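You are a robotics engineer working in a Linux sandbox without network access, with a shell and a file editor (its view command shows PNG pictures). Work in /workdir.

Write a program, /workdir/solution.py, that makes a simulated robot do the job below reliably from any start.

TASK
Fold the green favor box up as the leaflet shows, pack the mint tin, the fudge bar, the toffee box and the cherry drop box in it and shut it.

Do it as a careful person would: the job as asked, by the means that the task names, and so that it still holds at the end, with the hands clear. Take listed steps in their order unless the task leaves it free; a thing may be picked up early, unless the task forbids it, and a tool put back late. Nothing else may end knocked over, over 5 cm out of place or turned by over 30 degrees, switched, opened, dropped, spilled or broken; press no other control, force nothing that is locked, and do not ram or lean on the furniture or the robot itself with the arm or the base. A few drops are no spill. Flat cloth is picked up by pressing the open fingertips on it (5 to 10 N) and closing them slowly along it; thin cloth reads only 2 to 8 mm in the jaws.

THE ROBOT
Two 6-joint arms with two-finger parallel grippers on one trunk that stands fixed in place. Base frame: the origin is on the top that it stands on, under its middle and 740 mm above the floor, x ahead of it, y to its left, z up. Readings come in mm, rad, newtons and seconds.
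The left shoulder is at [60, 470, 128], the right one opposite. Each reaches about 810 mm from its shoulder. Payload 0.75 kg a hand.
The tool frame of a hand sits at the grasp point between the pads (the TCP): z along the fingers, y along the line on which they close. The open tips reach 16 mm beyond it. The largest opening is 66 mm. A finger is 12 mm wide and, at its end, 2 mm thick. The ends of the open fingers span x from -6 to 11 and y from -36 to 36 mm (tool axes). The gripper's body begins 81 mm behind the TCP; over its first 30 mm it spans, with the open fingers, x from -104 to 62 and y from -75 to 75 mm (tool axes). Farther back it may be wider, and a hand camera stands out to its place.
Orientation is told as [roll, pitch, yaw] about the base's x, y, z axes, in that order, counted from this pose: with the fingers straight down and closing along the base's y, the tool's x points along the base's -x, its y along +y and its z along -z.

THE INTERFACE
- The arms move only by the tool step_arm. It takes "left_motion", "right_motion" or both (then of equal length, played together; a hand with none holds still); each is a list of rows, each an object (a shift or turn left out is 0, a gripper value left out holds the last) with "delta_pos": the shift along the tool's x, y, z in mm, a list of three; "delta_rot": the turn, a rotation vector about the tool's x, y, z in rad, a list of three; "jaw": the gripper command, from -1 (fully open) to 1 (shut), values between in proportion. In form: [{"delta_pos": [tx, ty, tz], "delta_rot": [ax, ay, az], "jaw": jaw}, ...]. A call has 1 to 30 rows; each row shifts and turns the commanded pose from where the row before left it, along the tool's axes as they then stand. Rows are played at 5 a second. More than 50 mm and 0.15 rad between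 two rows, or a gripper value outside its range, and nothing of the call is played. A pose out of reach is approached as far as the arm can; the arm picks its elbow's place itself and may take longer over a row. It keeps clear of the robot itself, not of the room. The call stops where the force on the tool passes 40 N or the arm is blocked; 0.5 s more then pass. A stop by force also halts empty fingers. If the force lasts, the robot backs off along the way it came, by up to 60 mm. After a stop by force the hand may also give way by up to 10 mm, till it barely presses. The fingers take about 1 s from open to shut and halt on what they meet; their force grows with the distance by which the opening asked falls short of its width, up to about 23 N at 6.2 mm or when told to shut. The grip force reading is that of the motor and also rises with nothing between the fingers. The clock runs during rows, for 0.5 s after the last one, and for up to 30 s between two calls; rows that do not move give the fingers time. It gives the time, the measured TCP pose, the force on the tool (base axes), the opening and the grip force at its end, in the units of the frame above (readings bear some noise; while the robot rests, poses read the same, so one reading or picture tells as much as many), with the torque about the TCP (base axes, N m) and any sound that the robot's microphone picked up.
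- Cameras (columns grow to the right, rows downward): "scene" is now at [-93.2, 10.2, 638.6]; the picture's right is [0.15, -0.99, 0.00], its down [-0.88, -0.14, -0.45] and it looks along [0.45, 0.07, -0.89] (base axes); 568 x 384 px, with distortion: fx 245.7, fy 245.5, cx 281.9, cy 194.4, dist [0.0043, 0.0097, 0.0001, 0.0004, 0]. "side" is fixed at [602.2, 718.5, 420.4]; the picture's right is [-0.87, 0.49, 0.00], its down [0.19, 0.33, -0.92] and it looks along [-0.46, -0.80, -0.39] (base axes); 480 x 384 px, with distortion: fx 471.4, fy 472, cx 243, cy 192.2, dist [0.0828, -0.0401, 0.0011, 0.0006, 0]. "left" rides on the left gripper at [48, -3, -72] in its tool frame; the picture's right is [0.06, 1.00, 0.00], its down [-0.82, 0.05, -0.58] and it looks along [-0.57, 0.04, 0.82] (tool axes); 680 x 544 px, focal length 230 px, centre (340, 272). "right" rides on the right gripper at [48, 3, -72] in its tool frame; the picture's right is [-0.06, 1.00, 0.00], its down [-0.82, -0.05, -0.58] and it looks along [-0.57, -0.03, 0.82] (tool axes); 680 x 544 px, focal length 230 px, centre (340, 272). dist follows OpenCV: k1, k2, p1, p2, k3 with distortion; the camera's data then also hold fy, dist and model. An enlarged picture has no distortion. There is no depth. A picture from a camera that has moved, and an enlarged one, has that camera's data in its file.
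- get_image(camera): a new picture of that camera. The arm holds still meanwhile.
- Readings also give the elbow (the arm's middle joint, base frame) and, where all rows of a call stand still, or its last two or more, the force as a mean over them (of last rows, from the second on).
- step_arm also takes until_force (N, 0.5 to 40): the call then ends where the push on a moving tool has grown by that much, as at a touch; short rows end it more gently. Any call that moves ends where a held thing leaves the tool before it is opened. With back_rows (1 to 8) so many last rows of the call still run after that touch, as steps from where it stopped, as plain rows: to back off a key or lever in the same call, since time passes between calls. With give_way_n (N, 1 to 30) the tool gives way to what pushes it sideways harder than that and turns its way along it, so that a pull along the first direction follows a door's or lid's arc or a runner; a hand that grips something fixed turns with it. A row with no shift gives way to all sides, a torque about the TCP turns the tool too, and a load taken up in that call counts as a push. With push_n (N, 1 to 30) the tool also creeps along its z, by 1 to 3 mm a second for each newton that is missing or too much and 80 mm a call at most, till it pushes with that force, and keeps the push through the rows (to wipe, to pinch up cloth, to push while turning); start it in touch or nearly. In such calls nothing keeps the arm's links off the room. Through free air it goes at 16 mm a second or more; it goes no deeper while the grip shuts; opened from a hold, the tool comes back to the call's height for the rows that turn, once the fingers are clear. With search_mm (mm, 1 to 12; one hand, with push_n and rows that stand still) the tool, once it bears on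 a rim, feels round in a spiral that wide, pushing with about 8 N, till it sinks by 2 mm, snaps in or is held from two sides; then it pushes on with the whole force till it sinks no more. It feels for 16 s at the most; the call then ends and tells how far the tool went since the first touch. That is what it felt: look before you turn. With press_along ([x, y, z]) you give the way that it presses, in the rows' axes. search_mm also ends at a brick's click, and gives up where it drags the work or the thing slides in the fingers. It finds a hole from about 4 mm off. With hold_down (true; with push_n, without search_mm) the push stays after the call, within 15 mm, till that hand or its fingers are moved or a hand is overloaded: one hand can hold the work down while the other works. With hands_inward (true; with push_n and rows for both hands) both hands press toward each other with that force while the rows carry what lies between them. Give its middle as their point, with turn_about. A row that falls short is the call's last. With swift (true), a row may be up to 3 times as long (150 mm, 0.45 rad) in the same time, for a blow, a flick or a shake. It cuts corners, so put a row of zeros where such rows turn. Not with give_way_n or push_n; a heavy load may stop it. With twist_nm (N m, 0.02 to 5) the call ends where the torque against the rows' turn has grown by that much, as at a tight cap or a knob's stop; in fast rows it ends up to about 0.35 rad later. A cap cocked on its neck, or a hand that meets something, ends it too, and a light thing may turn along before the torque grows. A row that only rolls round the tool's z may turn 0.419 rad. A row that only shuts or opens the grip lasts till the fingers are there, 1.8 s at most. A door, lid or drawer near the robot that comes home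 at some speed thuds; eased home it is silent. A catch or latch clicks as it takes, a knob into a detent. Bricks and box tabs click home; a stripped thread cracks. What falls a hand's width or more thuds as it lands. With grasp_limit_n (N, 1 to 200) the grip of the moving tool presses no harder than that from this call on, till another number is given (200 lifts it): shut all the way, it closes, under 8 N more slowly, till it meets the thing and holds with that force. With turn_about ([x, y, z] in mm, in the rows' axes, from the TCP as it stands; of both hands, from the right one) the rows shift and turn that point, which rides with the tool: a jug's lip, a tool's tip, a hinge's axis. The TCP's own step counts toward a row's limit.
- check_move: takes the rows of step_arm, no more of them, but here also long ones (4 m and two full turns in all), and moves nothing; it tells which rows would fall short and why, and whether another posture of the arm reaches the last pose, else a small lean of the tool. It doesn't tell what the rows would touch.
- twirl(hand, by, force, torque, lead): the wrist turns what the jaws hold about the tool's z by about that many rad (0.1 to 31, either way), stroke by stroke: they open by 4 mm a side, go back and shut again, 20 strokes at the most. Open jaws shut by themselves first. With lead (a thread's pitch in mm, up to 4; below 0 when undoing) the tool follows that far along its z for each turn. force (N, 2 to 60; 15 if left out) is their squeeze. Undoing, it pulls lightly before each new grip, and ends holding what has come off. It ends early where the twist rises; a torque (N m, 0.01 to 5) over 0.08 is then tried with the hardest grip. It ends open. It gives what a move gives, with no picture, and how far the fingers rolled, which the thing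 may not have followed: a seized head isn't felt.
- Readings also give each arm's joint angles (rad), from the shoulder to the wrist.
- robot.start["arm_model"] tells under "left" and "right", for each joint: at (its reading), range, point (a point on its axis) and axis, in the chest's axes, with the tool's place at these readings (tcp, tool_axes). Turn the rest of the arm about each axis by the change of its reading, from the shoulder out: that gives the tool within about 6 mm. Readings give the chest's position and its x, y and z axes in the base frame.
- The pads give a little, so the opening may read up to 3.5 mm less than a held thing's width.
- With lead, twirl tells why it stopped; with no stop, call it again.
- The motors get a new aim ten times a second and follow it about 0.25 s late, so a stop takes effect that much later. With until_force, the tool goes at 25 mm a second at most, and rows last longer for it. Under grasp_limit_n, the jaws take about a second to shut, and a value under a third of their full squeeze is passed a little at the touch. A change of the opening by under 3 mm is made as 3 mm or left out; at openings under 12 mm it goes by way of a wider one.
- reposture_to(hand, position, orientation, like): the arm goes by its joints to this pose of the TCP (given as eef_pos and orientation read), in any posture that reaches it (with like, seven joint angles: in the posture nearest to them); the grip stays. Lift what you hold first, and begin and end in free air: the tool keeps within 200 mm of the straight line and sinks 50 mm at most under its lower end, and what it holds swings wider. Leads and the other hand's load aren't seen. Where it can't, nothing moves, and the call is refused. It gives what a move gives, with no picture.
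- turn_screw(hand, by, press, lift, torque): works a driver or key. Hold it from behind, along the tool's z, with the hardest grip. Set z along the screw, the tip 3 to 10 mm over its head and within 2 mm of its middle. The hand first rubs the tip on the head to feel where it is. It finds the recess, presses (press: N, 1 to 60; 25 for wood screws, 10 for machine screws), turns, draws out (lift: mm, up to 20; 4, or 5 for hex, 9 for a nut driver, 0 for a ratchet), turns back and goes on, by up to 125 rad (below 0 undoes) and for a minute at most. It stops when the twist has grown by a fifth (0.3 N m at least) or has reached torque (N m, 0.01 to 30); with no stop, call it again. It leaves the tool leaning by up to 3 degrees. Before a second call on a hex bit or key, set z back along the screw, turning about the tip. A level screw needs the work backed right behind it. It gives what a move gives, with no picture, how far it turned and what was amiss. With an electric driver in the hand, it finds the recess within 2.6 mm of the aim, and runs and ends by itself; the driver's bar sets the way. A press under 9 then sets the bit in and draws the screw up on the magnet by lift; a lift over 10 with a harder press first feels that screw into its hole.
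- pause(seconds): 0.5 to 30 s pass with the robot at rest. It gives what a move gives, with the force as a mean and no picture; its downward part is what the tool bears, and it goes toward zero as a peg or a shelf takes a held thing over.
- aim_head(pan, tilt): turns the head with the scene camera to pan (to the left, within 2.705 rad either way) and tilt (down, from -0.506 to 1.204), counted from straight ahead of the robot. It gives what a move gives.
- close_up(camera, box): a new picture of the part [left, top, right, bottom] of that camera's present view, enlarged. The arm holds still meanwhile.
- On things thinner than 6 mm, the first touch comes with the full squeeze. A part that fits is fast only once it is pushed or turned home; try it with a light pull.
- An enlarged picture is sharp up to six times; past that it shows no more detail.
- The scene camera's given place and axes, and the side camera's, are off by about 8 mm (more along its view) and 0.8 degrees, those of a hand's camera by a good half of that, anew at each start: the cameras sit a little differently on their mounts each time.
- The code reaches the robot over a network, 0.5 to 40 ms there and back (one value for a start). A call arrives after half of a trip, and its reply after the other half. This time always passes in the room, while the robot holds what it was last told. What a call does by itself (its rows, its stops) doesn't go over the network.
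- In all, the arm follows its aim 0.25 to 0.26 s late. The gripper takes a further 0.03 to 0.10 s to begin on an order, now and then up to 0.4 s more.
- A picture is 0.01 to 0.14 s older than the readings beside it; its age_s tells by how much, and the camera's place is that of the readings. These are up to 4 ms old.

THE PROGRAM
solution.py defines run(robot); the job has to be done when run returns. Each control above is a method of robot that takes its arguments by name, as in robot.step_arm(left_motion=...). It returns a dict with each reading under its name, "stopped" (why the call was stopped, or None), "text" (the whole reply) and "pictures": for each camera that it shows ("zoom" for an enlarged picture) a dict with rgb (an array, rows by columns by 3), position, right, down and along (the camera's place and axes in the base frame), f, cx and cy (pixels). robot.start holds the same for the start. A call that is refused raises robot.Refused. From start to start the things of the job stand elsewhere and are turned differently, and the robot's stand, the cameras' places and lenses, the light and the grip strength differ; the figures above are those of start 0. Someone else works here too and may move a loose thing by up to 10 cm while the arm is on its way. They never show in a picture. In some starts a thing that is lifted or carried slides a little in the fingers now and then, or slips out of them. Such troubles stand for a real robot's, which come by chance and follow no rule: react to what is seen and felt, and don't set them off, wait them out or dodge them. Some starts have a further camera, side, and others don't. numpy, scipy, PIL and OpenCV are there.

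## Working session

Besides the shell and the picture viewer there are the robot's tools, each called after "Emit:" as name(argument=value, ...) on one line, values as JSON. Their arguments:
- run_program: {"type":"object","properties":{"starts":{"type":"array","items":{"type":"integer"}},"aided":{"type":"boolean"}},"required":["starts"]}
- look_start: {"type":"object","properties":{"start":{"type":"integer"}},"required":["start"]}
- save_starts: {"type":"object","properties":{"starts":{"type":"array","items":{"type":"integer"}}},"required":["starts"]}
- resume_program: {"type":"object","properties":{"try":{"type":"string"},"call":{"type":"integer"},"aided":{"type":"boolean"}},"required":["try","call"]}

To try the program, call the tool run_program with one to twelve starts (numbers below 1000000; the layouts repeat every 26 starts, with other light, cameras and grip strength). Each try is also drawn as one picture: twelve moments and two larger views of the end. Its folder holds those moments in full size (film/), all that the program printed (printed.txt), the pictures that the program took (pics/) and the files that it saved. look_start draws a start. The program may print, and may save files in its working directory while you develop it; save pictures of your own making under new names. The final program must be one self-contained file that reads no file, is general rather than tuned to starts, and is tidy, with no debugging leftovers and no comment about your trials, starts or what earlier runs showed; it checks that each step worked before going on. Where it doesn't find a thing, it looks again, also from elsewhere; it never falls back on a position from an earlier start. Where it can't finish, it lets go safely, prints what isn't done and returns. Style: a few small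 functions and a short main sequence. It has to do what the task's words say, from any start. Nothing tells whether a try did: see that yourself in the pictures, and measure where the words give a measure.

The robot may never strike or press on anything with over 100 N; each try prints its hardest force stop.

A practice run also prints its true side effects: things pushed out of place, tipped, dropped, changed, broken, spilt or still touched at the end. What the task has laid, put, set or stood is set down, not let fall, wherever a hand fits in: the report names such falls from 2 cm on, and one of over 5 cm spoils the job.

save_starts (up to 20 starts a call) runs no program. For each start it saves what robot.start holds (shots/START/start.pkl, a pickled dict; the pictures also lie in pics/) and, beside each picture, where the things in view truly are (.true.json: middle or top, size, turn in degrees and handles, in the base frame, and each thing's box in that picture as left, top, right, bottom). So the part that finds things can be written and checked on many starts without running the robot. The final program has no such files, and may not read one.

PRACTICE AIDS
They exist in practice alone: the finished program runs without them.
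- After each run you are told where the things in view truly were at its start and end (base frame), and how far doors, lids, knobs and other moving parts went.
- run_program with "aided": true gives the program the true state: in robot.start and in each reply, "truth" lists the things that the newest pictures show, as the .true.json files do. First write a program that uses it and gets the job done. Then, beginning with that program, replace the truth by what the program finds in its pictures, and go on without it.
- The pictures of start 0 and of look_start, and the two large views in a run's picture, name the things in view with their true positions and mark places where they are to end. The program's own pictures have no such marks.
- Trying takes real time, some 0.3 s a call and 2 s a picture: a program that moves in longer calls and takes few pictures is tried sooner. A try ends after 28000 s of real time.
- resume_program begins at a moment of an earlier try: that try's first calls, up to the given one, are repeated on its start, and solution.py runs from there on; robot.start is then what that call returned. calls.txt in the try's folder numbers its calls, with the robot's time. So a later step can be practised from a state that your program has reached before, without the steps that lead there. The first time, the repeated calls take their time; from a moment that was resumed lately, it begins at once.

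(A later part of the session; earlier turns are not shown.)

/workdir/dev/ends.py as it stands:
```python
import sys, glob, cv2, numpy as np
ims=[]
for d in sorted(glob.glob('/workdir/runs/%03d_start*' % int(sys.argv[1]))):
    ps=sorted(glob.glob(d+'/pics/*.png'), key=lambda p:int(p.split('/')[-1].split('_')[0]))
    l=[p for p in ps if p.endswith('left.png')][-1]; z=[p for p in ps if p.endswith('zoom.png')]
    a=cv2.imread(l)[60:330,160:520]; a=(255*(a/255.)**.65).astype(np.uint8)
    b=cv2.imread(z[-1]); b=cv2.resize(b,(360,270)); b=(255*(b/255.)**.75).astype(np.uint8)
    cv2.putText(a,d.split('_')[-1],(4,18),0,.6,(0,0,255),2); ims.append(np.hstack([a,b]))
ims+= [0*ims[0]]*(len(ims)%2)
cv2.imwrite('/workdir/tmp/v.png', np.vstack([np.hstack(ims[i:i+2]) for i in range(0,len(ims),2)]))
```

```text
truly, at the end (base frame, mm): green favor box middle [244.0, 0.0, 2.0], turned -96.0 degrees; mint tin middle [271.0, -48.0, 12.0], turned -96.0 degrees; green favor box inside top [248.0, 0.0, 3.0], turned -96.0 degrees; fudge bar middle [282.0, 32.0, 12.0], turned 84.0 degrees; toffee box middle [240.0, 40.0, 12.0], turned 84.0 degrees; cherry drop box middle [228.0, -39.0, 12.0], turned 85.0 degrees; green favor box left wall top middle [253.0, 90.0, 55.0], turned to 90.4 degrees (shut 90.0, open 0.0); green favor box right wall top middle [235.0, -89.0, 55.0], turned to 89.3 degrees (shut 90.0, open 0.0); green favor box left outer wall middle [254.0, 93.0, 28.0], turned to 89.5 degrees (shut 90.0, open 0.0); green favor box left back ear middle [283.0, 87.0, 26.0], turned to 89.5 degrees (shut 90.0, open 0.0); green favor box right back ear middle [265.0, -92.0, 26.0], turned to 89.5 degrees (shut 90.0, open 0.0); green favor box left inner wall middle [253.0, 86.0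, 28.0], turned to 88.9 degrees (shut 90.0, open 0.0); green favor box left lid wing middle [253.0, 82.0, 33.0], turned to 88.8 degrees (shut 90.0, open 0.0); green favor box right outer wall middle [234.0, -93.0, 28.0], turned to 89.5 degrees (shut 90.0, open 0.0); green favor box left front ear middle [223.0, 93.0, 27.0], turned to 89.5 degrees (shut 90.0, open 0.0); green favor box right inner wall middle [235.0, -86.0, 29.0], turned to 89.9 degrees (shut 90.0, open 0.0)
truly, parts that move: green favor box right inner wall turns from 90 (shut) to 0 (open) degrees: 0 at the start, 0 to 109.9 on the way, 89.9 at the end; green favor box right wall top turns from 90 (shut) to 0 (open) degrees: 0 at the start, 0 to 98.7 on the way, 89.3 at the end; green favor box right outer wall turns from 90 (shut) to 0 (open) degrees: -0 at the start, -0 to 90.5 on the way, 89.5 at the end; green favor box right back ear turns from 90 (shut) to 0 (open) degrees: 0 at the start, -71.8 to 153.1 on the way, 89.5 at the end; green favor box left front ear turns from 90 (shut) to 0 (open) degrees: -0 at the start, -32.4 to 154.2 on the way, 89.5 at the end; green favor box right front ear turns from 90 (shut) to 0 (open) degrees: -0 at the start, -32.4 to 153.7 on the way, 89.5 at the end; green favor box front wall turns from 90 (shut) to 0 (open) degrees: 0 at the start, 0 to 147.9 on the way, 89.1 at the end; green favor box right lid wing turns from 90 (shut) to 0 (open) degrees: 0 at the start, -2.1 to 111.4 on the way, 88.8 at the end
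The box is folded, packed and shut.

start 24946: the program ran to its end; ended at 845 s after 549 calls; force stops 0; side effects: none; picture: runs/092_start24946/film.png
truly, at the start (base frame, mm): green favor box middle [173.0, -8.0, 2.0], turned 87.0 degrees; mint tin middle [201.0, -425.0, 9.0], turned 142.0 degrees; green favor box inside top [169.0, -8.0, 3.0], turned 87.0 degrees; fudge bar middle [297.0, -240.0, 9.0], turned 105.0 degrees; toffee box middle [62.0, 280.0, 9.0], turned 73.0 degrees; cherry drop box middle [237.0, 323.0, 9.0], turned -154.0 degrees; green favor box right front ear middle [258.0, 101.0, 2.0], turned to -0.0 degrees (shut 90.0, open 0.0); green favor box front wall middle [253.0, -12.0, 2.0], turned to 0.0 degrees (shut 90.0, open 0.0); green favor box left front ear middle [247.0, -125.0, 2.0], turned to -0.0 degrees (shut 90.0, open 0.0); green favor box right outer wall middle [179.0, 112.0, 2.0], turned to -0.0 degrees (shut 90.0, open 0.0); green favor box right wall top middle [180.0, 141.0, 2.0], turned to 0.0 degrees (shut 90.0, open 0.0); green favor box right inner wall middle [182.0, 171.0, 2.0], turned to 0.0 degrees (shut 90.0, open 0.0); green favor box left inner wall middle [165.0, -187.0, 2.0], turned to 0.0 degrees (shut 90.0, open 0.0); green favor box left wall top middle [166.0, -158.0, 2.0], turned to 0.0 degrees (shut 90.0, open 0.0); green favor box left outer wall middle [167.0, -128.0, 2.0], turned to -0.0 degrees (shut 90.0, open 0.0); green favor box right back ear middle [100.0, 109.0, 2.0], turned to 0.0 degrees (shut 90.0, open 0.0)
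truly, at the end (base frame, mm): green favor box middle [233.0, -4.0, 2.0], turned -93.0 degrees; mint tin middle [263.0, -48.0, 12.0], turned -93.0 degrees; green favor box inside top [237.0, -4.0, 3.0], turned -93.0 degrees; fudge bar middle [270.0, 33.0, 12.0], turned 87.0 degrees; toffee box middle [227.0, 38.0, 12.0], turned 87.0 degrees; cherry drop box middle [218.0, -42.0, 12.0], turned -93.0 degrees; green favor box left wall top middle [239.0, 86.0, 55.0], turned to 89.9 degrees (shut 90.0, open 0.0); green favor box right wall top middle [228.0, -94.0, 55.0], turned to 90.6 degrees (shut 90.0, open 0.0); green favor box right back ear middle [258.0, -95.0, 26.0], turned to 89.5 degrees (shut 90.0, open 0.0); green favor box left outer wall middle [239.0, 90.0, 28.0], turned to 89.5 degrees (shut 90.0, open 0.0); green favor box left back ear middle [268.0, 85.0, 26.0], turned to 89.5 degrees (shut 90.0, open 0.0); green favor box right outer wall middle [228.0, -97.0, 28.0], turned to 89.5 degrees (shut 90.0, open 0.0); green favor box left inner wall middle [238.0, 83.0, 29.0], turned to 89.4 degrees (shut 90.0, open 0.0); green favor box left lid wing middle [238.0, 79.0, 33.0], turned to 88.8 degrees (shut 90.0, open 0.0); green favor box right inner wall middle [228.0, -90.0, 28.0], turned to 88.7 degrees (shut 90.0, open 0.0); green favor box right lid wing middle [228.0, -86.0, 33.0], turned to 88.8 degrees (shut 90.0, open 0.0)
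truly, parts that move: green favor box right front ear turns from 90 (shut) to 0 (open) degrees: -0 at the start, -73.7 to 159.1 on the way, 89.5 at the end; green favor box front wall turns from 90 (shut) to 0 (open) degrees: 0 at the start, 0 to 159.4 on the way, 89 at the end; green favor box left front ear turns from 90 (shut) to 0 (open) degrees: -0 at the start, -73.7 to 154.5 on the way, 89.5 at the end; green favor box right outer wall turns from 90 (shut) to 0 (open) degrees: -0 at the start, -0.1 to 90.5 on the way, 89.5 at the end; green favor box right wall top turns from 90 (shut) to 0 (open) degrees: 0 at the start, 0 to 99 on the way, 90.6 at the end; green favor box right inner wall turns from 90 (shut) to 0 (open) degrees: 0 at the start, 0 to 108.9 on the way, 88.7 at the end; green favor box left inner wall turns from 90 (shut) to 0 (open) degrees: 0 at the start, 0 to 109.6 on the way, 89.4 at the end; green favor box left wall top turns from 90 (shut) to 0 (open) degrees: 0 at the start, 0 to 99.2 on the way, 89.9 at the end
Trouble: the mint tin had to be drawn clear first
Trouble: the toffee box is not where it was
Trouble: the toffee box is not where it was
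The box is folded, packed and shut.

start 371892: the program ran to its end; ended at 778 s after 520 calls; force stops 0; side effects: none; picture: runs/092_start371892/film.png
truly, at the start (base frame, mm): green favor box middle [171.0, -24.0, 2.0], turned 108.0 degrees; mint tin middle [301.0, -195.0, 9.0], turned 86.0 degrees; green favor box inside top [167.0, -25.0, 3.0], turned 108.0 degrees; fudge bar middle [280.0, -336.0, 9.0], turned -74.0 degrees; toffee box middle [115.0, 265.0, 9.0], turned 100.0 degrees; cherry drop box middle [-1.0, 216.0, 9.0], turned -46.0 degrees; green favor box left front ear middle [281.0, -107.0, 2.0], turned to -0.0 degrees (shut 90.0, open 0.0); green favor box left inner wall middle [226.0, -194.0, 2.0], turned to 0.0 degrees (shut 90.0, open 0.0); green favor box left wall top middle [217.0, -166.0, 2.0], turned to 0.0 degrees (shut 90.0, open 0.0); green favor box right front ear middle [211.0, 109.0, 2.0], turned to -0.0 degrees (shut 90.0, open 0.0); green favor box front wall middle [247.0, 1.0, 2.0], turned to -0.0 degrees (shut 90.0, open 0.0); green favor box left outer wall middle [208.0, -138.0, 2.0], turned to -0.0 degrees (shut 90.0, open 0.0); green favor box right outer wall middle [133.0, 90.0, 2.0], turned to 0.0 degrees (shut 90.0, open 0.0); green favor box left back ear middle [131.0, -156.0, 2.0], turned to 0.0 degrees (shut 90.0, open 0.0); green favor box right wall top middle [124.0, 119.0, 2.0], turned to 0.0 degrees (shut 90.0, open 0.0); green favor box right inner wall middle [115.0, 146.0, 2.0], turned to 0.0 degrees (shut 90.0, open 0.0)
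truly, at the end (base frame, mm): green favor box middle [239.0, 0.0, 2.0], turned -94.0 degrees; mint tin middle [268.0, -47.0, 12.0], turned 86.0 degrees; green favor box inside top [243.0, -1.0, 3.0], turned -94.0 degrees; fudge bar middle [276.0, 33.0, 12.0], turned -95.0 degrees; toffee box middle [233.0, 43.0, 12.0], turned 86.0 degrees; cherry drop box middle [225.0, -37.0, 12.0], turned -93.0 degrees; green favor box left wall top middle [246.0, 90.0, 54.0], turned to 91.1 degrees (shut 90.0, open 0.0); green favor box right wall top middle [232.0, -90.0, 55.0], turned to 89.9 degrees (shut 90.0, open 0.0); green favor box left outer wall middle [246.0, 93.0, 28.0], turned to 89.5 degrees (shut 90.0, open 0.0); green favor box left back ear middle [276.0, 87.0, 26.0], turned to 89.5 degrees (shut 90.0, open 0.0); green favor box right back ear middle [262.0, -92.0, 26.0], turned to 89.5 degrees (shut 90.0, open 0.0); green favor box left inner wall middle [246.0, 86.0, 28.0], turned to 88.1 degrees (shut 90.0, open 0.0); green favor box left lid wing middle [245.0, 82.0, 33.0], turned to 88.8 degrees (shut 90.0, open 0.0); green favor box right outer wall middle [232.0, -94.0, 28.0], turned to 89.5 degrees (shut 90.0, open 0.0); green favor box left front ear middle [215.0, 92.0, 27.0], turned to 89.5 degrees (shut 90.0, open 0.0); green favor box right inner wall middle [233.0, -86.0, 29.0], turned to 89.3 degrees (shut 90.0, open 0.0)
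truly, parts that move: green favor box left front ear turns from 90 (shut) to 0 (open) degrees: -0 at the start, -36.9 to 153.6 on the way, 89.5 at the end; green favor box left inner wall turns from 90 (shut) to 0 (open) degrees: 0 at the start, 0 to 109.4 on the way, 88.1 at the end; green favor box left wall top turns from 90 (shut) to 0 (open) degrees: 0 at the start, 0 to 98.6 on the way, 91.1 at the end; green favor box right front ear turns from 90 (shut) to 0 (open) degrees: -0 at the start, -36.9 to 155.2 on the way, 89.5 at the end; green favor box front wall turns from 90 (shut) to 0 (open) degrees: -0 at the start, -0 to 148.9 on the way, 89 at the end; green favor box left outer wall turns from 90 (shut) to 0 (open) degrees: -0 at the start, -0 to 90.5 on the way, 89.5 at the end; green favor box right outer wall turns from 90 (shut) to 0 (open) degrees: 0 at the start, 0 to 90.5 on the way, 89.5 at the end; green favor box left back ear turns from 90 (shut) to 0 (open) degrees: 0 at the start, -38.2 to 152.3 on the way, 89.5 at the end
Trouble: a move was stopped: stopped in row 5 (right hand): the held thing left the tool; the commanded pose is now the measured one
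Trouble: the toffee box is not where it was
The box is folded, packed and shut.

start 698063: the program ran to its end; ended at 840 s after 569 calls; force stops 0; side effects: none; picture: runs/092_start698063/film.png
truly, at the start (base frame, mm): green favor box middle [195.0, -5.0, 2.0], turned 80.0 degrees; mint tin middle [272.0, -215.0, 9.0], turned 153.0 degrees; green favor box inside top [192.0, -4.0, 3.0], turned 80.0 degrees; fudge bar middle [155.0, -314.0, 9.0], turned 8.0 degrees; toffee box middle [312.0, 154.0, 9.0], turned 130.0 degrees; cherry drop box middle [275.0, 250.0, 9.0], turned 166.0 degrees; green favor box left front ear middle [255.0, -130.0, 2.0], turned to -0.0 degrees (shut 90.0, open 0.0); green favor box right front ear middle [292.0, 94.0, 2.0], turned to -0.0 degrees (shut 90.0, open 0.0); green favor box left outer wall middle [176.0, -123.0, 2.0], turned to -0.0 degrees (shut 90.0, open 0.0); green favor box front wall middle [275.0, -18.0, 2.0], turned to 0.0 degrees (shut 90.0, open 0.0); green favor box left wall top middle [171.0, -153.0, 2.0], turned to -0.0 degrees (shut 90.0, open 0.0); green favor box left inner wall middle [166.0, -181.0, 2.0], turned to -0.0 degrees (shut 90.0, open 0.0); green favor box right outer wall middle [215.0, 114.0, 2.0], turned to -0.0 degrees (shut 90.0, open 0.0); green favor box right wall top middle [220.0, 143.0, 2.0], turned to 0.0 degrees (shut 90.0, open 0.0); green favor box right inner wall middle [225.0, 172.0, 2.0], turned to 0.0 degrees (shut 90.0, open 0.0); green favor box left back ear middle [99.0, -104.0, 2.0], turned to 0.0 degrees (shut 90.0, open 0.0)
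truly, at the end (base frame, mm): green favor box middle [240.0, 2.0, 2.0], turned -93.0 degrees; mint tin middle [270.0, -44.0, 12.0], turned 87.0 degrees; green favor box inside top [244.0, 2.0, 3.0], turned -93.0 degrees; fudge bar middle [277.0, 36.0, 12.0], turned 87.0 degrees; toffee box middle [233.0, 44.0, 12.0], turned 87.0 degrees; cherry drop box middle [228.0, -37.0, 12.0], turned -93.0 degrees; green favor box left wall top middle [245.0, 92.0, 55.0], turned to 89.9 degrees (shut 90.0, open 0.0); green favor box right wall top middle [235.0, -88.0, 55.0], turned to 89.9 degrees (shut 90.0, open 0.0); green favor box left outer wall middle [246.0, 95.0, 28.0], turned to 89.5 degrees (shut 90.0, open 0.0); green favor box left back ear middle [275.0, 90.0, 26.0], turned to 89.5 degrees (shut 90.0, open 0.0); green favor box right back ear middle [265.0, -90.0, 26.0], turned to 89.5 degrees (shut 90.0, open 0.0); green favor box left inner wall middle [245.0, 88.0, 29.0], turned to 89.4 degrees (shut 90.0, open 0.0); green favor box left lid wing middle [245.0, 84.0, 34.0], turned to 88.7 degrees (shut 90.0, open 0.0); green favor box right outer wall middle [235.0, -91.0, 28.0], turned to 89.5 degrees (shut 90.0, open 0.0); green favor box left front ear middle [215.0, 94.0, 27.0], turned to 89.5 degrees (shut 90.0, open 0.0); green favor box right inner wall middle [235.0, -84.0, 29.0], turned to 89.3 degrees (shut 90.0, open 0.0)
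truly, parts that move: green favor box left front ear turns from 90 (shut) to 0 (open) degrees: -0 at the start, -39.5 to 152.3 on the way, 89.5 at the end; green favor box right front ear turns from 90 (shut) to 0 (open) degrees: -0 at the start, -39.5 to 155.2 on the way, 89.5 at the end; green favor box left outer wall turns from 90 (shut) to 0 (open) degrees: -0 at the start, -0 to 90.5 on the way, 89.5 at the end; green favor box front wall turns from 90 (shut) to 0 (open) degrees: 0 at the start, 0 to 149.5 on the way, 89.1 at the end; green favor box left wall top turns from 90 (shut) to 0 (open) degrees: -0 at the start, -0 to 99.1 on the way, 89.9 at the end; green favor box left inner wall turns from 90 (shut) to 0 (open) degrees: -0 at the start, -0 to 110.2 on the way, 89.4 at the end; green favor box right outer wall turns from 90 (shut) to 0 (open) degrees: -0 at the start, -0 to 90.5 on the way, 89.5 at the end; green favor box right wall top turns from 90 (shut) to 0 (open) degrees: 0 at the start, 0 to 98.2 on the way, 89.9 at the end
Trouble: the fudge bar had to be drawn clear first
Trouble: the cherry drop box is not where it was
The box is folded, packed and shut.

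start 478832: the program ran to its end; ended at 799 s after 551 calls; force stops 0; side effects: none; picture: runs/092_start478832/film.png
truly, at the start (base frame, mm): green favor box middle [208.0, -30.0, 2.0], turned 90.0 degrees; mint tin middle [233.0, -315.0, 9.0], turned -48.0 degrees; green favor box inside top [204.0, -30.0, 3.0], turned 90.0 degrees; fudge bar middle [142.0, -334.0, 9.0], turned -105.0 degrees; toffee box middle [117.0, 328.0, 9.0], turned -106.0 degrees; cherry drop box middle [78.0, 213.0, 9.0], turned -122.0 degrees; green favor box right front ear middle [287.0, 84.0, 2.0], turned to -0.0 degrees (shut 90.0, open 0.0); green favor box right wall top middle [207.0, 120.0, 2.0], turned to 0.0 degrees (shut 90.0, open 0.0); green favor box right outer wall middle [208.0, 90.0, 2.0], turned to -0.0 degrees (shut 90.0, open 0.0); green favor box right inner wall middle [207.0, 149.0, 2.0], turned to 0.0 degrees (shut 90.0, open 0.0); green favor box front wall middle [289.0, -29.0, 2.0], turned to 0.0 degrees (shut 90.0, open 0.0); green favor box left front ear middle [288.0, -143.0, 2.0], turned to -0.0 degrees (shut 90.0, open 0.0); green favor box left inner wall middle [210.0, -209.0, 2.0], turned to 0.0 degrees (shut 90.0, open 0.0); green favor box left wall top middle [209.0, -180.0, 2.0], turned to 0.0 degrees (shut 90.0, open 0.0); green favor box left outer wall middle [209.0, -150.0, 2.0], turned to -0.0 degrees (shut 90.0, open 0.0); green favor box right back ear middle [128.0, 83.0, 2.0], turned to 0.0 degrees (shut 90.0, open 0.0)
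truly, at the end (base frame, mm): green favor box middle [239.0, 4.0, 2.0], turned -94.0 degrees; mint tin middle [267.0, -42.0, 12.0], turned -94.0 degrees; green favor box inside top [242.0, 4.0, 3.0], turned -94.0 degrees; fudge bar middle [275.0, 35.0, 12.0], turned -95.0 degrees; toffee box middle [234.0, 49.0, 12.0], turned -93.0 degrees; cherry drop box middle [222.0, -36.0, 12.0], turned -94.0 degrees; green favor box left wall top middle [246.0, 94.0, 55.0], turned to 89.8 degrees (shut 90.0, open 0.0); green favor box right wall top middle [232.0, -86.0, 55.0], turned to 90.3 degrees (shut 90.0, open 0.0); green favor box left outer wall middle [246.0, 98.0, 28.0], turned to 89.5 degrees (shut 90.0, open 0.0); green favor box left back ear middle [275.0, 92.0, 26.0], turned to 89.5 degrees (shut 90.0, open 0.0); green favor box right back ear middle [261.0, -88.0, 26.0], turned to 89.5 degrees (shut 90.0, open 0.0); green favor box left inner wall middle [245.0, 90.0, 29.0], turned to 89.4 degrees (shut 90.0, open 0.0); green favor box left lid wing middle [245.0, 86.0, 34.0], turned to 88.7 degrees (shut 90.0, open 0.0); green favor box right outer wall middle [231.0, -89.0, 28.0], turned to 89.5 degrees (shut 90.0, open 0.0); green favor box left front ear middle [215.0, 97.0, 27.0], turned to 89.5 degrees (shut 90.0, open 0.0); green favor box right inner wall middle [232.0, -82.0, 28.0], turned to 88.9 degrees (shut 90.0, open 0.0)
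truly, parts that move: green favor box right front ear turns from 90 (shut) to 0 (open) degrees: -0 at the start, -30.7 to 155.5 on the way, 89.5 at the end; green favor box right wall top turns from 90 (shut) to 0 (open) degrees: 0 at the start, 0 to 98.7 on the way, 90.3 at the end; green favor box right outer wall turns from 90 (shut) to 0 (open) degrees: -0 at the start, -0 to 90.5 on the way, 89.5 at the end; green favor box right inner wall turns from 90 (shut) to 0 (open) degrees: 0 at the start, 0 to 109.5 on the way, 88.9 at the end; green favor box front wall turns from 90 (shut) to 0 (open) degrees: 0 at the start, 0 to 147.5 on the way, 89.2 at the end; green favor box left front ear turns from 90 (shut) to 0 (open) degrees: -0 at the start, -30.7 to 150.8 on the way, 89.5 at the end; green favor box left inner wall turns from 90 (shut) to 0 (open) degrees: 0 at the start, 0 to 109.8 on the way, 89.4 at the end; green favor box left wall top turns from 90 (shut) to 0 (open) degrees: 0 at the start, 0 to 99.1 on the way, 89.8 at the end
Trouble: the fudge bar had to be drawn clear first
Trouble: the toffee box had to be drawn clear first
The box is folded, packed and shut.

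start 312850: the program ran to its end; ended at 787 s after 516 calls; force stops 0; side effects: none; picture: runs/092_start312850/film.png
truly, at the start (base frame, mm): green favor box middle [190.0, 52.0, 2.0], turned 119.0 degrees; mint tin middle [116.0, -332.0, 9.0], turned -158.0 degrees; green favor box inside top [186.0, 50.0, 3.0], turned 119.0 degrees; fudge bar middle [81.0, -241.0, 9.0], turned 50.0 degrees; toffee box middle [260.0, 279.0, 9.0], turned 176.0 degrees; cherry drop box middle [133.0, 328.0, 9.0], turned 146.0 degrees; green favor box left inner wall middle [277.0, -105.0, 2.0], turned to 0.0 degrees (shut 90.0, open 0.0); green favor box left wall top middle [263.0, -79.0, 2.0], turned to 0.0 degrees (shut 90.0, open 0.0); green favor box left front ear middle [314.0, -9.0, 2.0], turned to -0.0 degrees (shut 90.0, open 0.0); green favor box left outer wall middle [248.0, -53.0, 2.0], turned to -0.0 degrees (shut 90.0, open 0.0); green favor box left back ear middle [176.0, -86.0, 2.0], turned to 0.0 degrees (shut 90.0, open 0.0); green favor box right front ear middle [204.0, 190.0, 2.0], turned to -0.0 degrees (shut 90.0, open 0.0); green favor box front wall middle [260.0, 91.0, 2.0], turned to 0.0 degrees (shut 90.0, open 0.0); green favor box right outer wall middle [131.0, 157.0, 2.0], turned to -0.0 degrees (shut 90.0, open 0.0); green favor box right wall top middle [117.0, 183.0, 2.0], turned to 0.0 degrees (shut 90.0, open 0.0); green favor box right inner wall middle [103.0, 208.0, 2.0], turned to 0.0 degrees (shut 90.0, open 0.0)
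truly, at the end (base frame, mm): green favor box middle [229.0, -2.0, 2.0], turned -93.0 degrees; mint tin middle [259.0, -49.0, 12.0], turned -93.0 degrees; green favor box inside top [233.0, -2.0, 3.0], turned -93.0 degrees; fudge bar middle [266.0, 34.0, 12.0], turned 87.0 degrees; toffee box middle [222.0, 41.0, 12.0], turned -93.0 degrees; cherry drop box middle [217.0, -37.0, 12.0], turned 87.0 degrees; green favor box left wall top middle [233.0, 88.0, 55.0], turned to 89.1 degrees (shut 90.0, open 0.0); green favor box right wall top middle [225.0, -92.0, 55.0], turned to 89.9 degrees (shut 90.0, open 0.0); green favor box right back ear middle [254.0, -93.0, 26.0], turned to 89.5 degrees (shut 90.0, open 0.0); green favor box left outer wall middle [234.0, 92.0, 28.0], turned to 89.5 degrees (shut 90.0, open 0.0); green favor box left back ear middle [263.0, 87.0, 26.0], turned to 89.5 degrees (shut 90.0, open 0.0); green favor box right outer wall middle [224.0, -95.0, 28.0], turned to 89.5 degrees (shut 90.0, open 0.0); green favor box left inner wall middle [233.0, 85.0, 29.0], turned to 90.1 degrees (shut 90.0, open 0.0); green favor box left lid wing middle [233.0, 81.0, 33.0], turned to 88.8 degrees (shut 90.0, open 0.0); green favor box right inner wall middle [225.0, -88.0, 29.0], turned to 89.3 degrees (shut 90.0, open 0.0); green favor box right lid wing middle [225.0, -84.0, 33.0], turned to 88.8 degrees (shut 90.0, open 0.0)
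truly, parts that move: green favor box left inner wall turns from 90 (shut) to 0 (open) degrees: 0 at the start, 0 to 109.9 on the way, 90.1 at the end; green favor box left wall top turns from 90 (shut) to 0 (open) degrees: 0 at the start, 0 to 98.5 on the way, 89.1 at the end; green favor box left front ear turns from 90 (shut) to 0 (open) degrees: -0 at the start, -49.3 to 153.9 on the way, 89.5 at the end; green favor box left outer wall turns from 90 (shut) to 0 (open) degrees: -0 at the start, -0 to 90.5 on the way, 89.5 at the end; green favor box left back ear turns from 90 (shut) to 0 (open) degrees: 0 at the start, -40.8 to 148.9 on the way, 89.5 at the end; green favor box right front ear turns from 90 (shut) to 0 (open) degrees: -0 at the start, -49.3 to 154.8 on the way, 89.5 at the end; green favor box front wall turns from 90 (shut) to 0 (open) degrees: 0 at the start, 0 to 152.2 on the way, 89.1 at the end; green favor box right outer wall turns from 90 (shut) to 0 (open) degrees: -0 at the start, -0 to 90.5 on the way, 89.5 at the end
Trouble: the mint tin had to be drawn clear first
Trouble: the cherry drop box had to be drawn clear first
The box is folded, packed and shut.

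start 666192: the program ran to its end; ended at 760 s after 483 calls; force stops 0; side effects: none; picture: runs/092_start666192/film.png
truly, at the start (base frame, mm): green favor box middle [162.0, 11.0, 2.0], turned 81.0 degrees; mint tin middle [122.0, -286.0, 9.0], turned -12.0 degrees; green favor box inside top [158.0, 11.0, 3.0], turned 81.0 degrees; fudge bar middle [245.0, -244.0, 9.0], turned -134.0 degrees; toffee box middle [2.0, 231.0, 9.0], turned -23.0 degrees; cherry drop box middle [134.0, 340.0, 9.0], turned -162.0 degrees; green favor box right front ear middle [258.0, 110.0, 2.0], turned to -0.0 degrees (shut 90.0, open 0.0); green favor box left front ear middle [222.0, -114.0, 2.0], turned to -0.0 degrees (shut 90.0, open 0.0); green favor box right inner wall middle [190.0, 188.0, 2.0], turned to 0.0 degrees (shut 90.0, open 0.0); green favor box right wall top middle [186.0, 159.0, 2.0], turned to 0.0 degrees (shut 90.0, open 0.0); green favor box right outer wall middle [181.0, 129.0, 2.0], turned to -0.0 degrees (shut 90.0, open 0.0); green favor box front wall middle [241.0, -2.0, 2.0], turned to 0.0 degrees (shut 90.0, open 0.0); green favor box left outer wall middle [143.0, -108.0, 2.0], turned to -0.0 degrees (shut 90.0, open 0.0); green favor box left wall top middle [139.0, -137.0, 2.0], turned to 0.0 degrees (shut 90.0, open 0.0); green favor box right back ear middle [102.0, 135.0, 2.0], turned to 0.0 degrees (shut 90.0, open 0.0); green favor box left inner wall middle [134.0, -166.0, 2.0], turned to 0.0 degrees (shut 90.0, open 0.0)
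truly, at the end (base frame, mm): green favor box middle [222.0, 7.0, 2.0], turned -93.0 degrees; mint tin middle [251.0, -40.0, 12.0], turned -93.0 degrees; green favor box inside top [226.0, 6.0, 3.0], turned -93.0 degrees; fudge bar middle [258.0, 39.0, 12.0], turned -93.0 degrees; toffee box middle [215.0, 51.0, 12.0], turned 87.0 degrees; cherry drop box middle [209.0, -33.0, 12.0], turned -92.0 degrees; green favor box left wall top middle [227.0, 97.0, 55.0], turned to 89.8 degrees (shut 90.0, open 0.0); green favor box left outer wall middle [227.0, 100.0, 28.0], turned to 89.5 degrees (shut 90.0, open 0.0); green favor box left back ear middle [256.0, 95.0, 26.0], turned to 89.5 degrees (shut 90.0, open 0.0); green favor box right wall top middle [217.0, -83.0, 55.0], turned to 91.0 degrees (shut 90.0, open 0.0); green favor box left inner wall middle [226.0, 93.0, 29.0], turned to 89.4 degrees (shut 90.0, open 0.0); green favor box left lid wing middle [226.0, 89.0, 33.0], turned to 88.8 degrees (shut 90.0, open 0.0); green favor box right back ear middle [247.0, -85.0, 26.0], turned to 89.5 degrees (shut 90.0, open 0.0); green favor box left front ear middle [196.0, 98.0, 27.0], turned to 89.5 degrees (shut 90.0, open 0.0); green favor box right outer wall middle [217.0, -87.0, 28.0], turned to 89.5 degrees (shut 90.0, open 0.0); green favor box right inner wall middle [217.0, -80.0, 28.0], turned to 88.2 degrees (shut 90.0, open 0.0)
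truly, parts that move: green favor box right front ear turns from 90 (shut) to 0 (open) degrees: -0 at the start, -65.9 to 156.2 on the way, 89.5 at the end; green favor box left front ear turns from 90 (shut) to 0 (open) degrees: -0 at the start, -65.9 to 154.4 on the way, 89.5 at the end; green favor box right inner wall turns from 90 (shut) to 0 (open) degrees: 0 at the start, 0 to 109.9 on the way, 88.2 at the end; green favor box right wall top turns from 90 (shut) to 0 (open) degrees: 0 at the start, 0 to 98.2 on the way, 91 at the end; green favor box right outer wall turns from 90 (shut) to 0 (open) degrees: -0 at the start, -0 to 90.5 on the way, 89.5 at the end; green favor box front wall turns from 90 (shut) to 0 (open) degrees: 0 at the start, 0 to 157 on the way, 89 at the end; green favor box left outer wall turns from 90 (shut) to 0 (open) degrees: -0 at the start, -0.1 to 90.5 on the way, 89.5 at the end; green favor box left wall top turns from 90 (shut) to 0 (open) degrees: 0 at the start, 0 to 98.2 on the way, 89.8 at the end
Trouble: the fudge bar is not where it was
Trouble: the cherry drop box had to be drawn clear first
The box is folded, packed and shut.
```

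```bash
cd /workdir && python3 dev/ends.py 092 && for s in 176339 371892; do echo == $s; ls runs/092_start$s; cat runs/092_start$s/printed.txt; grep -n -i -B6 -A8 "left the tool" runs/092_start$s/calls.txt | cut -c1-260; done
```

```text
== 176339
calls.txt
film
film.png
pics
printed.txt
solution.py
Trouble: the mint tin had to be drawn clear first
Trouble: a move was stopped: stopped in row 6 (right hand): the held thing left the tool; the commanded pose is now the measured one
Trouble: the cherry drop box had to be drawn clear first
Trouble: a move was stopped: stopped in row 3 (left hand): the held thing left the tool; the commanded pose is now the measured one
The box is folded, packed and shut.
== 371892
calls.txt
film
film.png
pics
printed.txt
solution.py
Trouble: a move was stopped: stopped in row 5 (right hand): the held thing left the tool; the commanded pose is now the measured one
Trouble: the toffee box is not where it was
The box is folded, packed and shut.
```

View /workdir/tmp/v.png

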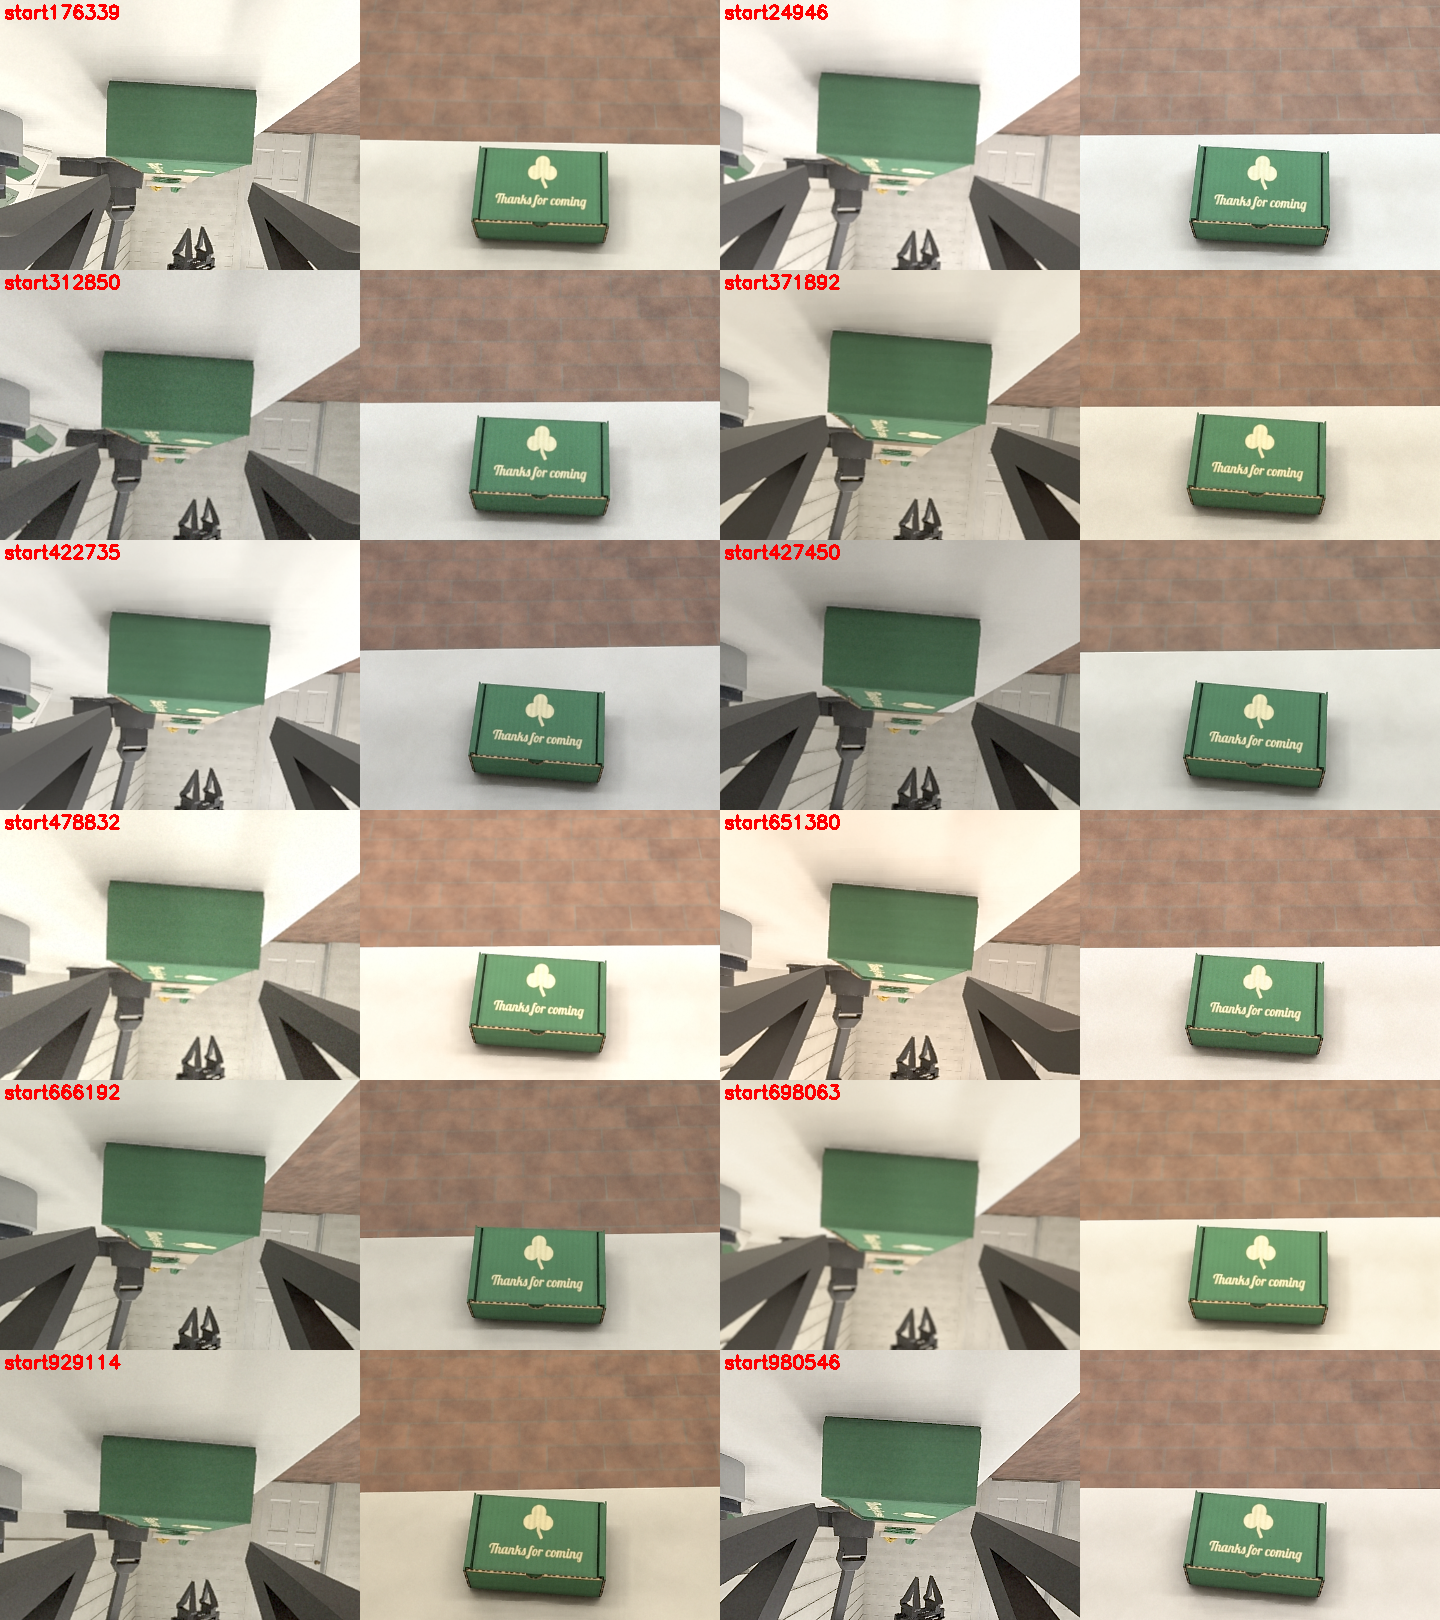

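```bash
cd /workdir && head -5 runs/092_start176339/calls.txt | cut -c1-300; grep -n -i "stop\|left the" runs/092_start176339/calls.txt | head; grep -n -i "stop\|left the" runs/092_start371892/calls.txt | head; cat dev/p6_pack.py
```

```text
1 1.2 s aim_head
2 1.2 s get_image
3 4.9 s step_arm
4 4.9 s get_image
5 5.2 s get_image


# ---------------------------------------------------------------- packing

GRIP_HEIGHT, CARRY_HEIGHT, HALF_TURN = 6.0, 32.0, np.array([0, 0, 180])
# Where each sweet is let down in the box, in the order of packing. The first two are then pushed to the back wall.
SLOT = {'mint tin': (-5, 43), 'fudge bar': (-8, -37), 'toffee box': (8, -40.5), 'cherry drop box': (11, 39)}


def over(place, height):
    """The upright grasp across a sweet that lies at x, y with its length along a bearing."""
    return grasp((*place[:2], height), place[2], 0)


def offset(place, other):
    """The least shift and turn from one place of a sweet to another."""
    x, y, bearing = np.subtract(place, other)
    return np.array([x, y, (bearing + 90) % 180 - 90])


def table_views(rig):
    """Pairs of views of the table on either side of the box: from the head, then from the hands."""
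    yield [rig.scene_view([(x, arm.side * y, 0) for x in (-40, rig.edge) for y in (40, 580)]) for arm in rig.arms]
    for bearing in (135, 30, 240):
        goals = {arm: grasp((230, 290 * arm.side, 150), bearing * arm.side, 5) for arm in rig.arms}
        rig.swing(goals, gap=rig.both(OPEN))
        yield [rig.hand_view(arm) for arm in rig.arms]


def in_box(rig, place):
    return (np.abs(apply(np.linalg.inv(rig.belief.box()), (*place, 0))[:2]) < (FLOOR_X, FLOOR_Y)).all()


def on_table(rig, place):
    """Whether a place is on the table, and neither in the box nor under the robot's trunk."""
    return (-50 < place[0] < rig.edge and rig.ends[0] < place[1] < rig.ends[1]
            and np.hypot(*place) > 70 and not in_box(rig, place))


def survey(rig, names):
    """Finds sweets on the table. A sight of one near its known place only confirms that place."""
    best = {name: (0, None) for name in names}
    for views in table_views(rig):
        for name in names:
            sights = [find_sweet(view, name, partial(on_table, rig)) for view in views]
            best[name] = max(best[name], *sights, key=lambda sight: sight[0])
        if min(score for score, _ in best.values()) > 0.82:
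            break
    for name, (score, place) in best.items():
        versus(rig, 'survey', name, score, place)
        if score < 0.5:
            raise Failed(f'the {name} is not in sight')
        near = (18, 18, 30) if score > 0.82 else (30, 30, 90)
        if name not in rig.sweets or (np.abs(offset(place, rig.sweets[name])) > near).any():
            rig.sweets[name] = place


def confirm(rig, arm, name, place):
    """The exact place of a sweet under an open hand, if it still lies about where it was."""
    score, seen = find_sweet(rig.hand_view(arm), name, partial(on_table, rig)); versus(rig, 'hover', name, score, seen)
    if score > 0.82:
        rig.sweets[name] = seen
    if score < 0.6 or np.abs(offset(seen, place)).max() > 12:
        raise Failed(f'the {name} is not where it was')
    return place + offset(seen, place)


def card_at(way):
    return np.vstack([apply(pose((x, y, 0)) @ turn(Z, yaw), EDGE_POINT[::3]) for x, y, yaw in way])


def swept(rig):
    """Points of the table that the card and the folding hands will pass over."""
    square, turned = (rig.edge - OVERHANG, 0, 0), (rig.edge - OVERHANG - 4, 0, -180)
    now = rig.belief['box'][[0, 1, 5]]
    way = [*np.linspace(now, square, 6), *half_turn(square, turned), *np.linspace(turned, HOME, 4)]
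    hands = [(HOME[0] + x, side * y, 0) for x in (-37, 13) for side in (1, -1) for y in range(200, 360, 25)]
    return np.vstack([card_at(way), hands])


def room(name, place, points):
    """The distance between a sweet's outline and the nearest of the points."""
    local = apply(np.linalg.inv(over(place, 0)), points)[:, :2]
    return np.linalg.norm(np.maximum(np.abs(local) - np.array(SWEETS[name][:2]) / 2, 0), axis=1).min()


def free_spot(rig, arm, name, bearing, points):
    """The nearest place in easy reach where a sweet has room."""
    rings = [(*(place[:2] + polar((0, 0), 45, angle)), 0) for other, place in rig.sweets.items() if other != name
             for angle in range(0, 360, 30)]
    points = np.vstack([points, *rings])
    grid = [(x, arm.side * y) for x in range(15, int(rig.edge) - 44, 10) for y in range(180, 560, 10)]
    spots = [np.array([*at, bearing]) for at in grid if np.hypot(*(at - arm.chain.points[0][:2])) > 205]
    now = rig.sweets[name]
    return min(spots, key=lambda spot: np.hypot(*(spot - now)[:2]) - 100 * min(room(name, spot, points), 25))


def slide(rig, arm, touch, *way):
    """Slides a sweet along under the fingertips, lowering them in small steps whenever it does not bear them."""
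    rig.grip({arm: 16})
    rig.move({arm: [raised(touch, 34), raised(touch, 26)]}, speed=60)
    borne = rig.upthrust(arm) + 6
    for a, b in zip((touch, *way), way):
        for share in np.linspace(0, 1, 2 + int(np.linalg.norm((b - a)[:3, 3]) / 15))[1:]:
            while rig.upthrust(arm) < borne and arm.goal[2, 3] > touch[2, 3] - 6:
                rig.move({arm: [raised(arm.goal, -1.5)]})
            state(rig, 'pressed')
            rig.move({arm: [raised(between(a, b, share), arm.goal[2, 3] - touch[2, 3])]}, speed=45)
    state(rig, 'drawn')
    lift_off(rig, arm, height=70)


def touch_on(rig, arm, name):
    """A pose of the fingertips on a sweet: at its middle, or toward its outer end if the arm's base is too near."""
    middle, base = rig.sweets[name][:2], arm.chain.points[0][:2]
    half = np.array(polar((0, 0), SWEETS[name][0] / 2, rig.sweets[name][2]))
    for share in (0, 0.35, 0.7):
        point = middle + share * half * np.sign(half @ (middle - base))
        away = unit(point - base)
        bearing = np.degrees(np.arctan2(away[1], away[0]))
        for lean in (5, 15, 25, 35, 45):
            touch = grasp((*(point + 3 * away), SWEET_HEIGHT + lean / 11), bearing, lean, 180)
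            if rig.clear(arm, [raised(pose((*(-5 * away), 0)) @ touch, z) for z in (70, 50, 30, 15, -4)]):
                log('touch', share, lean)
                return touch
    raise Failed(f'the {name} lies out of reach')


def draw_out(rig, arm, name):
    """Slides a sweet to a free spot, away from the arm's base or whatever else leaves the hand no room."""
    place, touch = rig.sweets[name], touch_on(rig, arm, name)
    card = np.vstack([apply(T, EDGE_POINT[EDGE_PANEL == k]) for k, T in enumerate(rig.belief.panels())])
    spot = free_spot(rig, arm, name, place[2], card)
    rig.swing({arm: raised(touch, 60)}, gap={arm: OPEN})
    rig.move({arm: [raised(touch, 42)]})
    seen = confirm(rig, arm, name, place)
    slide(rig, arm, *(pose((*(at - place)[:2], 0)) @ touch for at in (seen, spot)))
    rig.sweets[name] = spot
    stand_by(rig, arm)


def wrist_roll(arm, place):
    try:
        return arm.posture_for(over(place, GRIP_HEIGHT))[5]
    except Failed:
        return 10


def grasp_for(rig, arm, place, then):
    """The grasp on a sweet that turns the wrist least on the way to its next place, if the arm can make one."""
    inward = arm.chain.points[0][:2] - place[:2]
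    for option in sorted((place, place + HALF_TURN), key=lambda p: abs(wrist_roll(arm, p) - wrist_roll(arm, then))):
        nearer = option + (*(12 * unit(inward)), 0)
        if np.linalg.norm(inward) > 178 and wrist_roll(arm, nearer) < 10 \
                and rig.clear(arm, [over(nearer, z) for z in (80, 60, 40, 25, 12, 0)]):
            return option


def is_hemmed_in(rig, name):
    """Whether another sweet or a wall of the box stands where the open fingers would go."""
    T = over(rig.sweets[name], 0)
    tips = apply(T, [(x, y, 0) for x in (-10, 10) for y in (-40, -30, 30, 40)])
    knuckles = apply(T, [(x, y, 0) for x in (-28, 28) for y in (-62, 62)])
    return (any(room(other, place, tips) < 4 for other, place in rig.sweets.items() if other != name)
            or any(in_box(rig, point[:2]) for point in knuckles))


def check_hold(arm, name):
    if not -5 < arm.gap - SWEETS[name][1] < 2:
        raise Failed(f'the {name} is not in the hand')


def take(rig, arm, name, then):
    """Grips a sweet and lifts it a little."""
    place = grasp_for(rig, arm, rig.sweets[name], then)
    if place is None or is_hemmed_in(rig, name):
        draw_out(rig, arm, name)
        raise Failed(f'the {name} had to be drawn clear first')
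    rig.swing({arm: over(place, 80)}, gap={arm: OPEN})
    for height in (45, 25):
        rig.move({arm: [over(place, height)]}, speed=80)
        place = confirm(rig, arm, name, place)
    rig.move({arm: [over(place, 24)]}, speed=60)
    rig.settle(arm, within=1.2)
    rig.move({arm: [over(place, GRIP_HEIGHT)]}, speed=25)
    rig.settle(arm, within=1.5)
    rig.grip({arm: 0}); state(rig, 'gripped')
    check_hold(arm, name)
    arm.taken_from = place
    rig.move({arm: [over(place, CARRY_HEIGHT)]}, speed=60)


def set_down(rig, arm, name, spot, level):
    """Lets a held sweet down at a spot, allowing for how it sits in the fingers."""
    check_hold(arm, name)
    tip = arm.tip()[:3]
    heights = tip[2, 3] - GRIP_HEIGHT + np.array([0, SWEET_HEIGHT])
    score, seen = find_sweet(rig.hand_view(arm), name, lambda place: np.hypot(*(place - tip[:2, 3])) < 35, heights); versus(rig, 'in hand', name, score, seen)
    along = np.clip((seen[:2] - tip[:2, 3]) @ tip[:2, 0], -15, 15) if score > 0.7 else 0
    down = over(spot, level + GRIP_HEIGHT) @ pose((-along, 0, 0)); log('along', round(along, 1))
    rig.move({arm: [raised(down, 20)]}, speed=80)
    rig.settle(arm)
    rig.move({arm: [down]}, speed=40); state(rig, 'down')
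    arm.taken_from = None
    rig.grip({arm: SWEETS[name][1] + 4})
    rig.move({arm: [raised(down, 25)]}, speed=80)


def in_the_way(rig):
    points = swept(rig)
    return [name for name, place in rig.sweets.items() if room(name, place, points) < 12]


def clear_table(rig):
    """Moves the sweets that lie where the box will be folded."""
    if not rig.sweets:
        survey(rig, SWEETS)
    for name in in_the_way(rig):
        arm = rig.nearer(rig.sweets[name])
        spot = free_spot(rig, arm, name, -90 * arm.side, swept(rig)); log('spot', name, spot)
        spot = min(spot, spot + HALF_TURN, key=lambda option: abs(wrist_roll(arm, option)))
        take(rig, arm, name, spot)
        rig.swing({arm: over(spot, CARRY_HEIGHT)})
        set_down(rig, arm, name, spot, 0)
        rig.sweets[name] = spot
        retreat(rig)


def table_is_clear(rig):
    survey(rig, SWEETS)
    return not in_the_way(rig)


def shove(rig, arm, name):
    """Pushes a sweet in the box against the back wall with the shut fingers."""
    (x, y), width = SLOT[name], SWEETS[name][1]
    ahead, home = (rig.belief.box() @ over((a, y, 90 * arm.facing), 9) for a in (x + width / 2 + 12, width - 50))
    rig.move({arm: [raised(arm.goal, 1), raised(ahead, 25)]}, gap={arm: 0}, speed=40)
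    rig.move({arm: [ahead, home]}, speed=50); state(rig, 'shoved')
    rig.move({arm: [raised(between(home, ahead, 0.2), 10)]})


def find_in_box(rig, name):
    """A sweet's place in the box frame, if it lies in the box. Only its top is lit there."""
    box, top = rig.belief.box(), CARD + SWEET_HEIGHT
    view = rig.scene_view(apply(box, [(x, y, z) for x in (-90, 90) for y in (-140, 140) for z in (0, WALL)]))
    score, place = find_sweet(view, name, partial(in_box, rig), (top - 1, top)); log('  in box', name, round(score, 2))
    if score > 0.5:
        return np.r_[apply(np.linalg.inv(box), (*place[:2], 0))[:2], place[2] - rig.belief['box'][5]]


def arrange(rig, name, place):
    """Slides a sweet that lies amiss in the box to its place, by way of the front row."""
    box, (x, y) = rig.belief.box(), SLOT[name]
    arm = rig.nearer(apply(box, (x, y, 0)))
    goal = np.array([x if x > 0 else -20, y, 90 * arm.facing])
    start = goal + offset(place, goal)
    start[:2] = np.clip(start[:2], (-24, -62), (24, 62))
    way = [box @ over(at, CARD + SWEET_HEIGHT) for at in (start, (16, start[1], goal[2]), (16, *goal[1:]), goal)]
    rig.swing({arm: raised(way[0], 70)})
    slide(rig, arm, *way)
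    if x < 0:
        shove(rig, arm, name)


def level_for(rig, name):
    """The height at which a sweet is let go: over the floor, or over another sweet that lies in its place."""
    def outline(name, place):
        return cv2.convexHull(np.float32(sweet_corners(name, place)[:4, :2]))

    slot = outline(name, (*SLOT[name], 90))
    if any(cv2.intersectConvexConvex(slot, outline(*other))[0] > 100 for other in rig.packed.items()):
        return CARD + SWEET_HEIGHT
    return CARD + (4 if SLOT[name][0] > 0 else 0)


def pack(rig, name):
    if name in rig.packed:
        return arrange(rig, name, rig.packed[name])
    survey(rig, [name])
    arm, box, (x, y) = rig.nearer(rig.sweets[name]), rig.belief.box(), SLOT[name]
    bearing, level = rig.belief['box'][5] + 90 * arm.facing, level_for(rig, name)
    door, spot = (np.r_[apply(box, (x, b, 0))[:2], bearing] for b in (170 * arm.facing, y))
    take(rig, arm, name, spot)
    rig.swing({arm: over(door, CARRY_HEIGHT)})
    check_hold(arm, name)
    rig.move({arm: [over(door, 72), over(spot, 72)]})
    set_down(rig, arm, name, spot, level)
    if level == CARD:
        shove(rig, arm, name)


def is_packed(rig, name):
    """Whether a sweet lies clear of where the tuck and the wings go, and in its row unless it was slid already."""
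    look(rig, {'lid': rig.belief['lid'][0]}, spread=4)
    was_slid = rig.packed.pop(name, None) is not None
    place = find_in_box(rig, name); log('   at', place)
    if place is None:
        return False
    rig.packed[name] = place
    rig.sweets.pop(name, None)
    corners, (x, y) = sweet_corners(name, place), SLOT[name]
    front, side = corners[:, 0].max(), np.abs(corners[:, 1]).max()
    in_row = abs(place[1] - y) < 15 and (x > 0 or front < SWEETS[name][1] - 45)
    return front < 44 and side < 82 and (in_row or was_slid)
```

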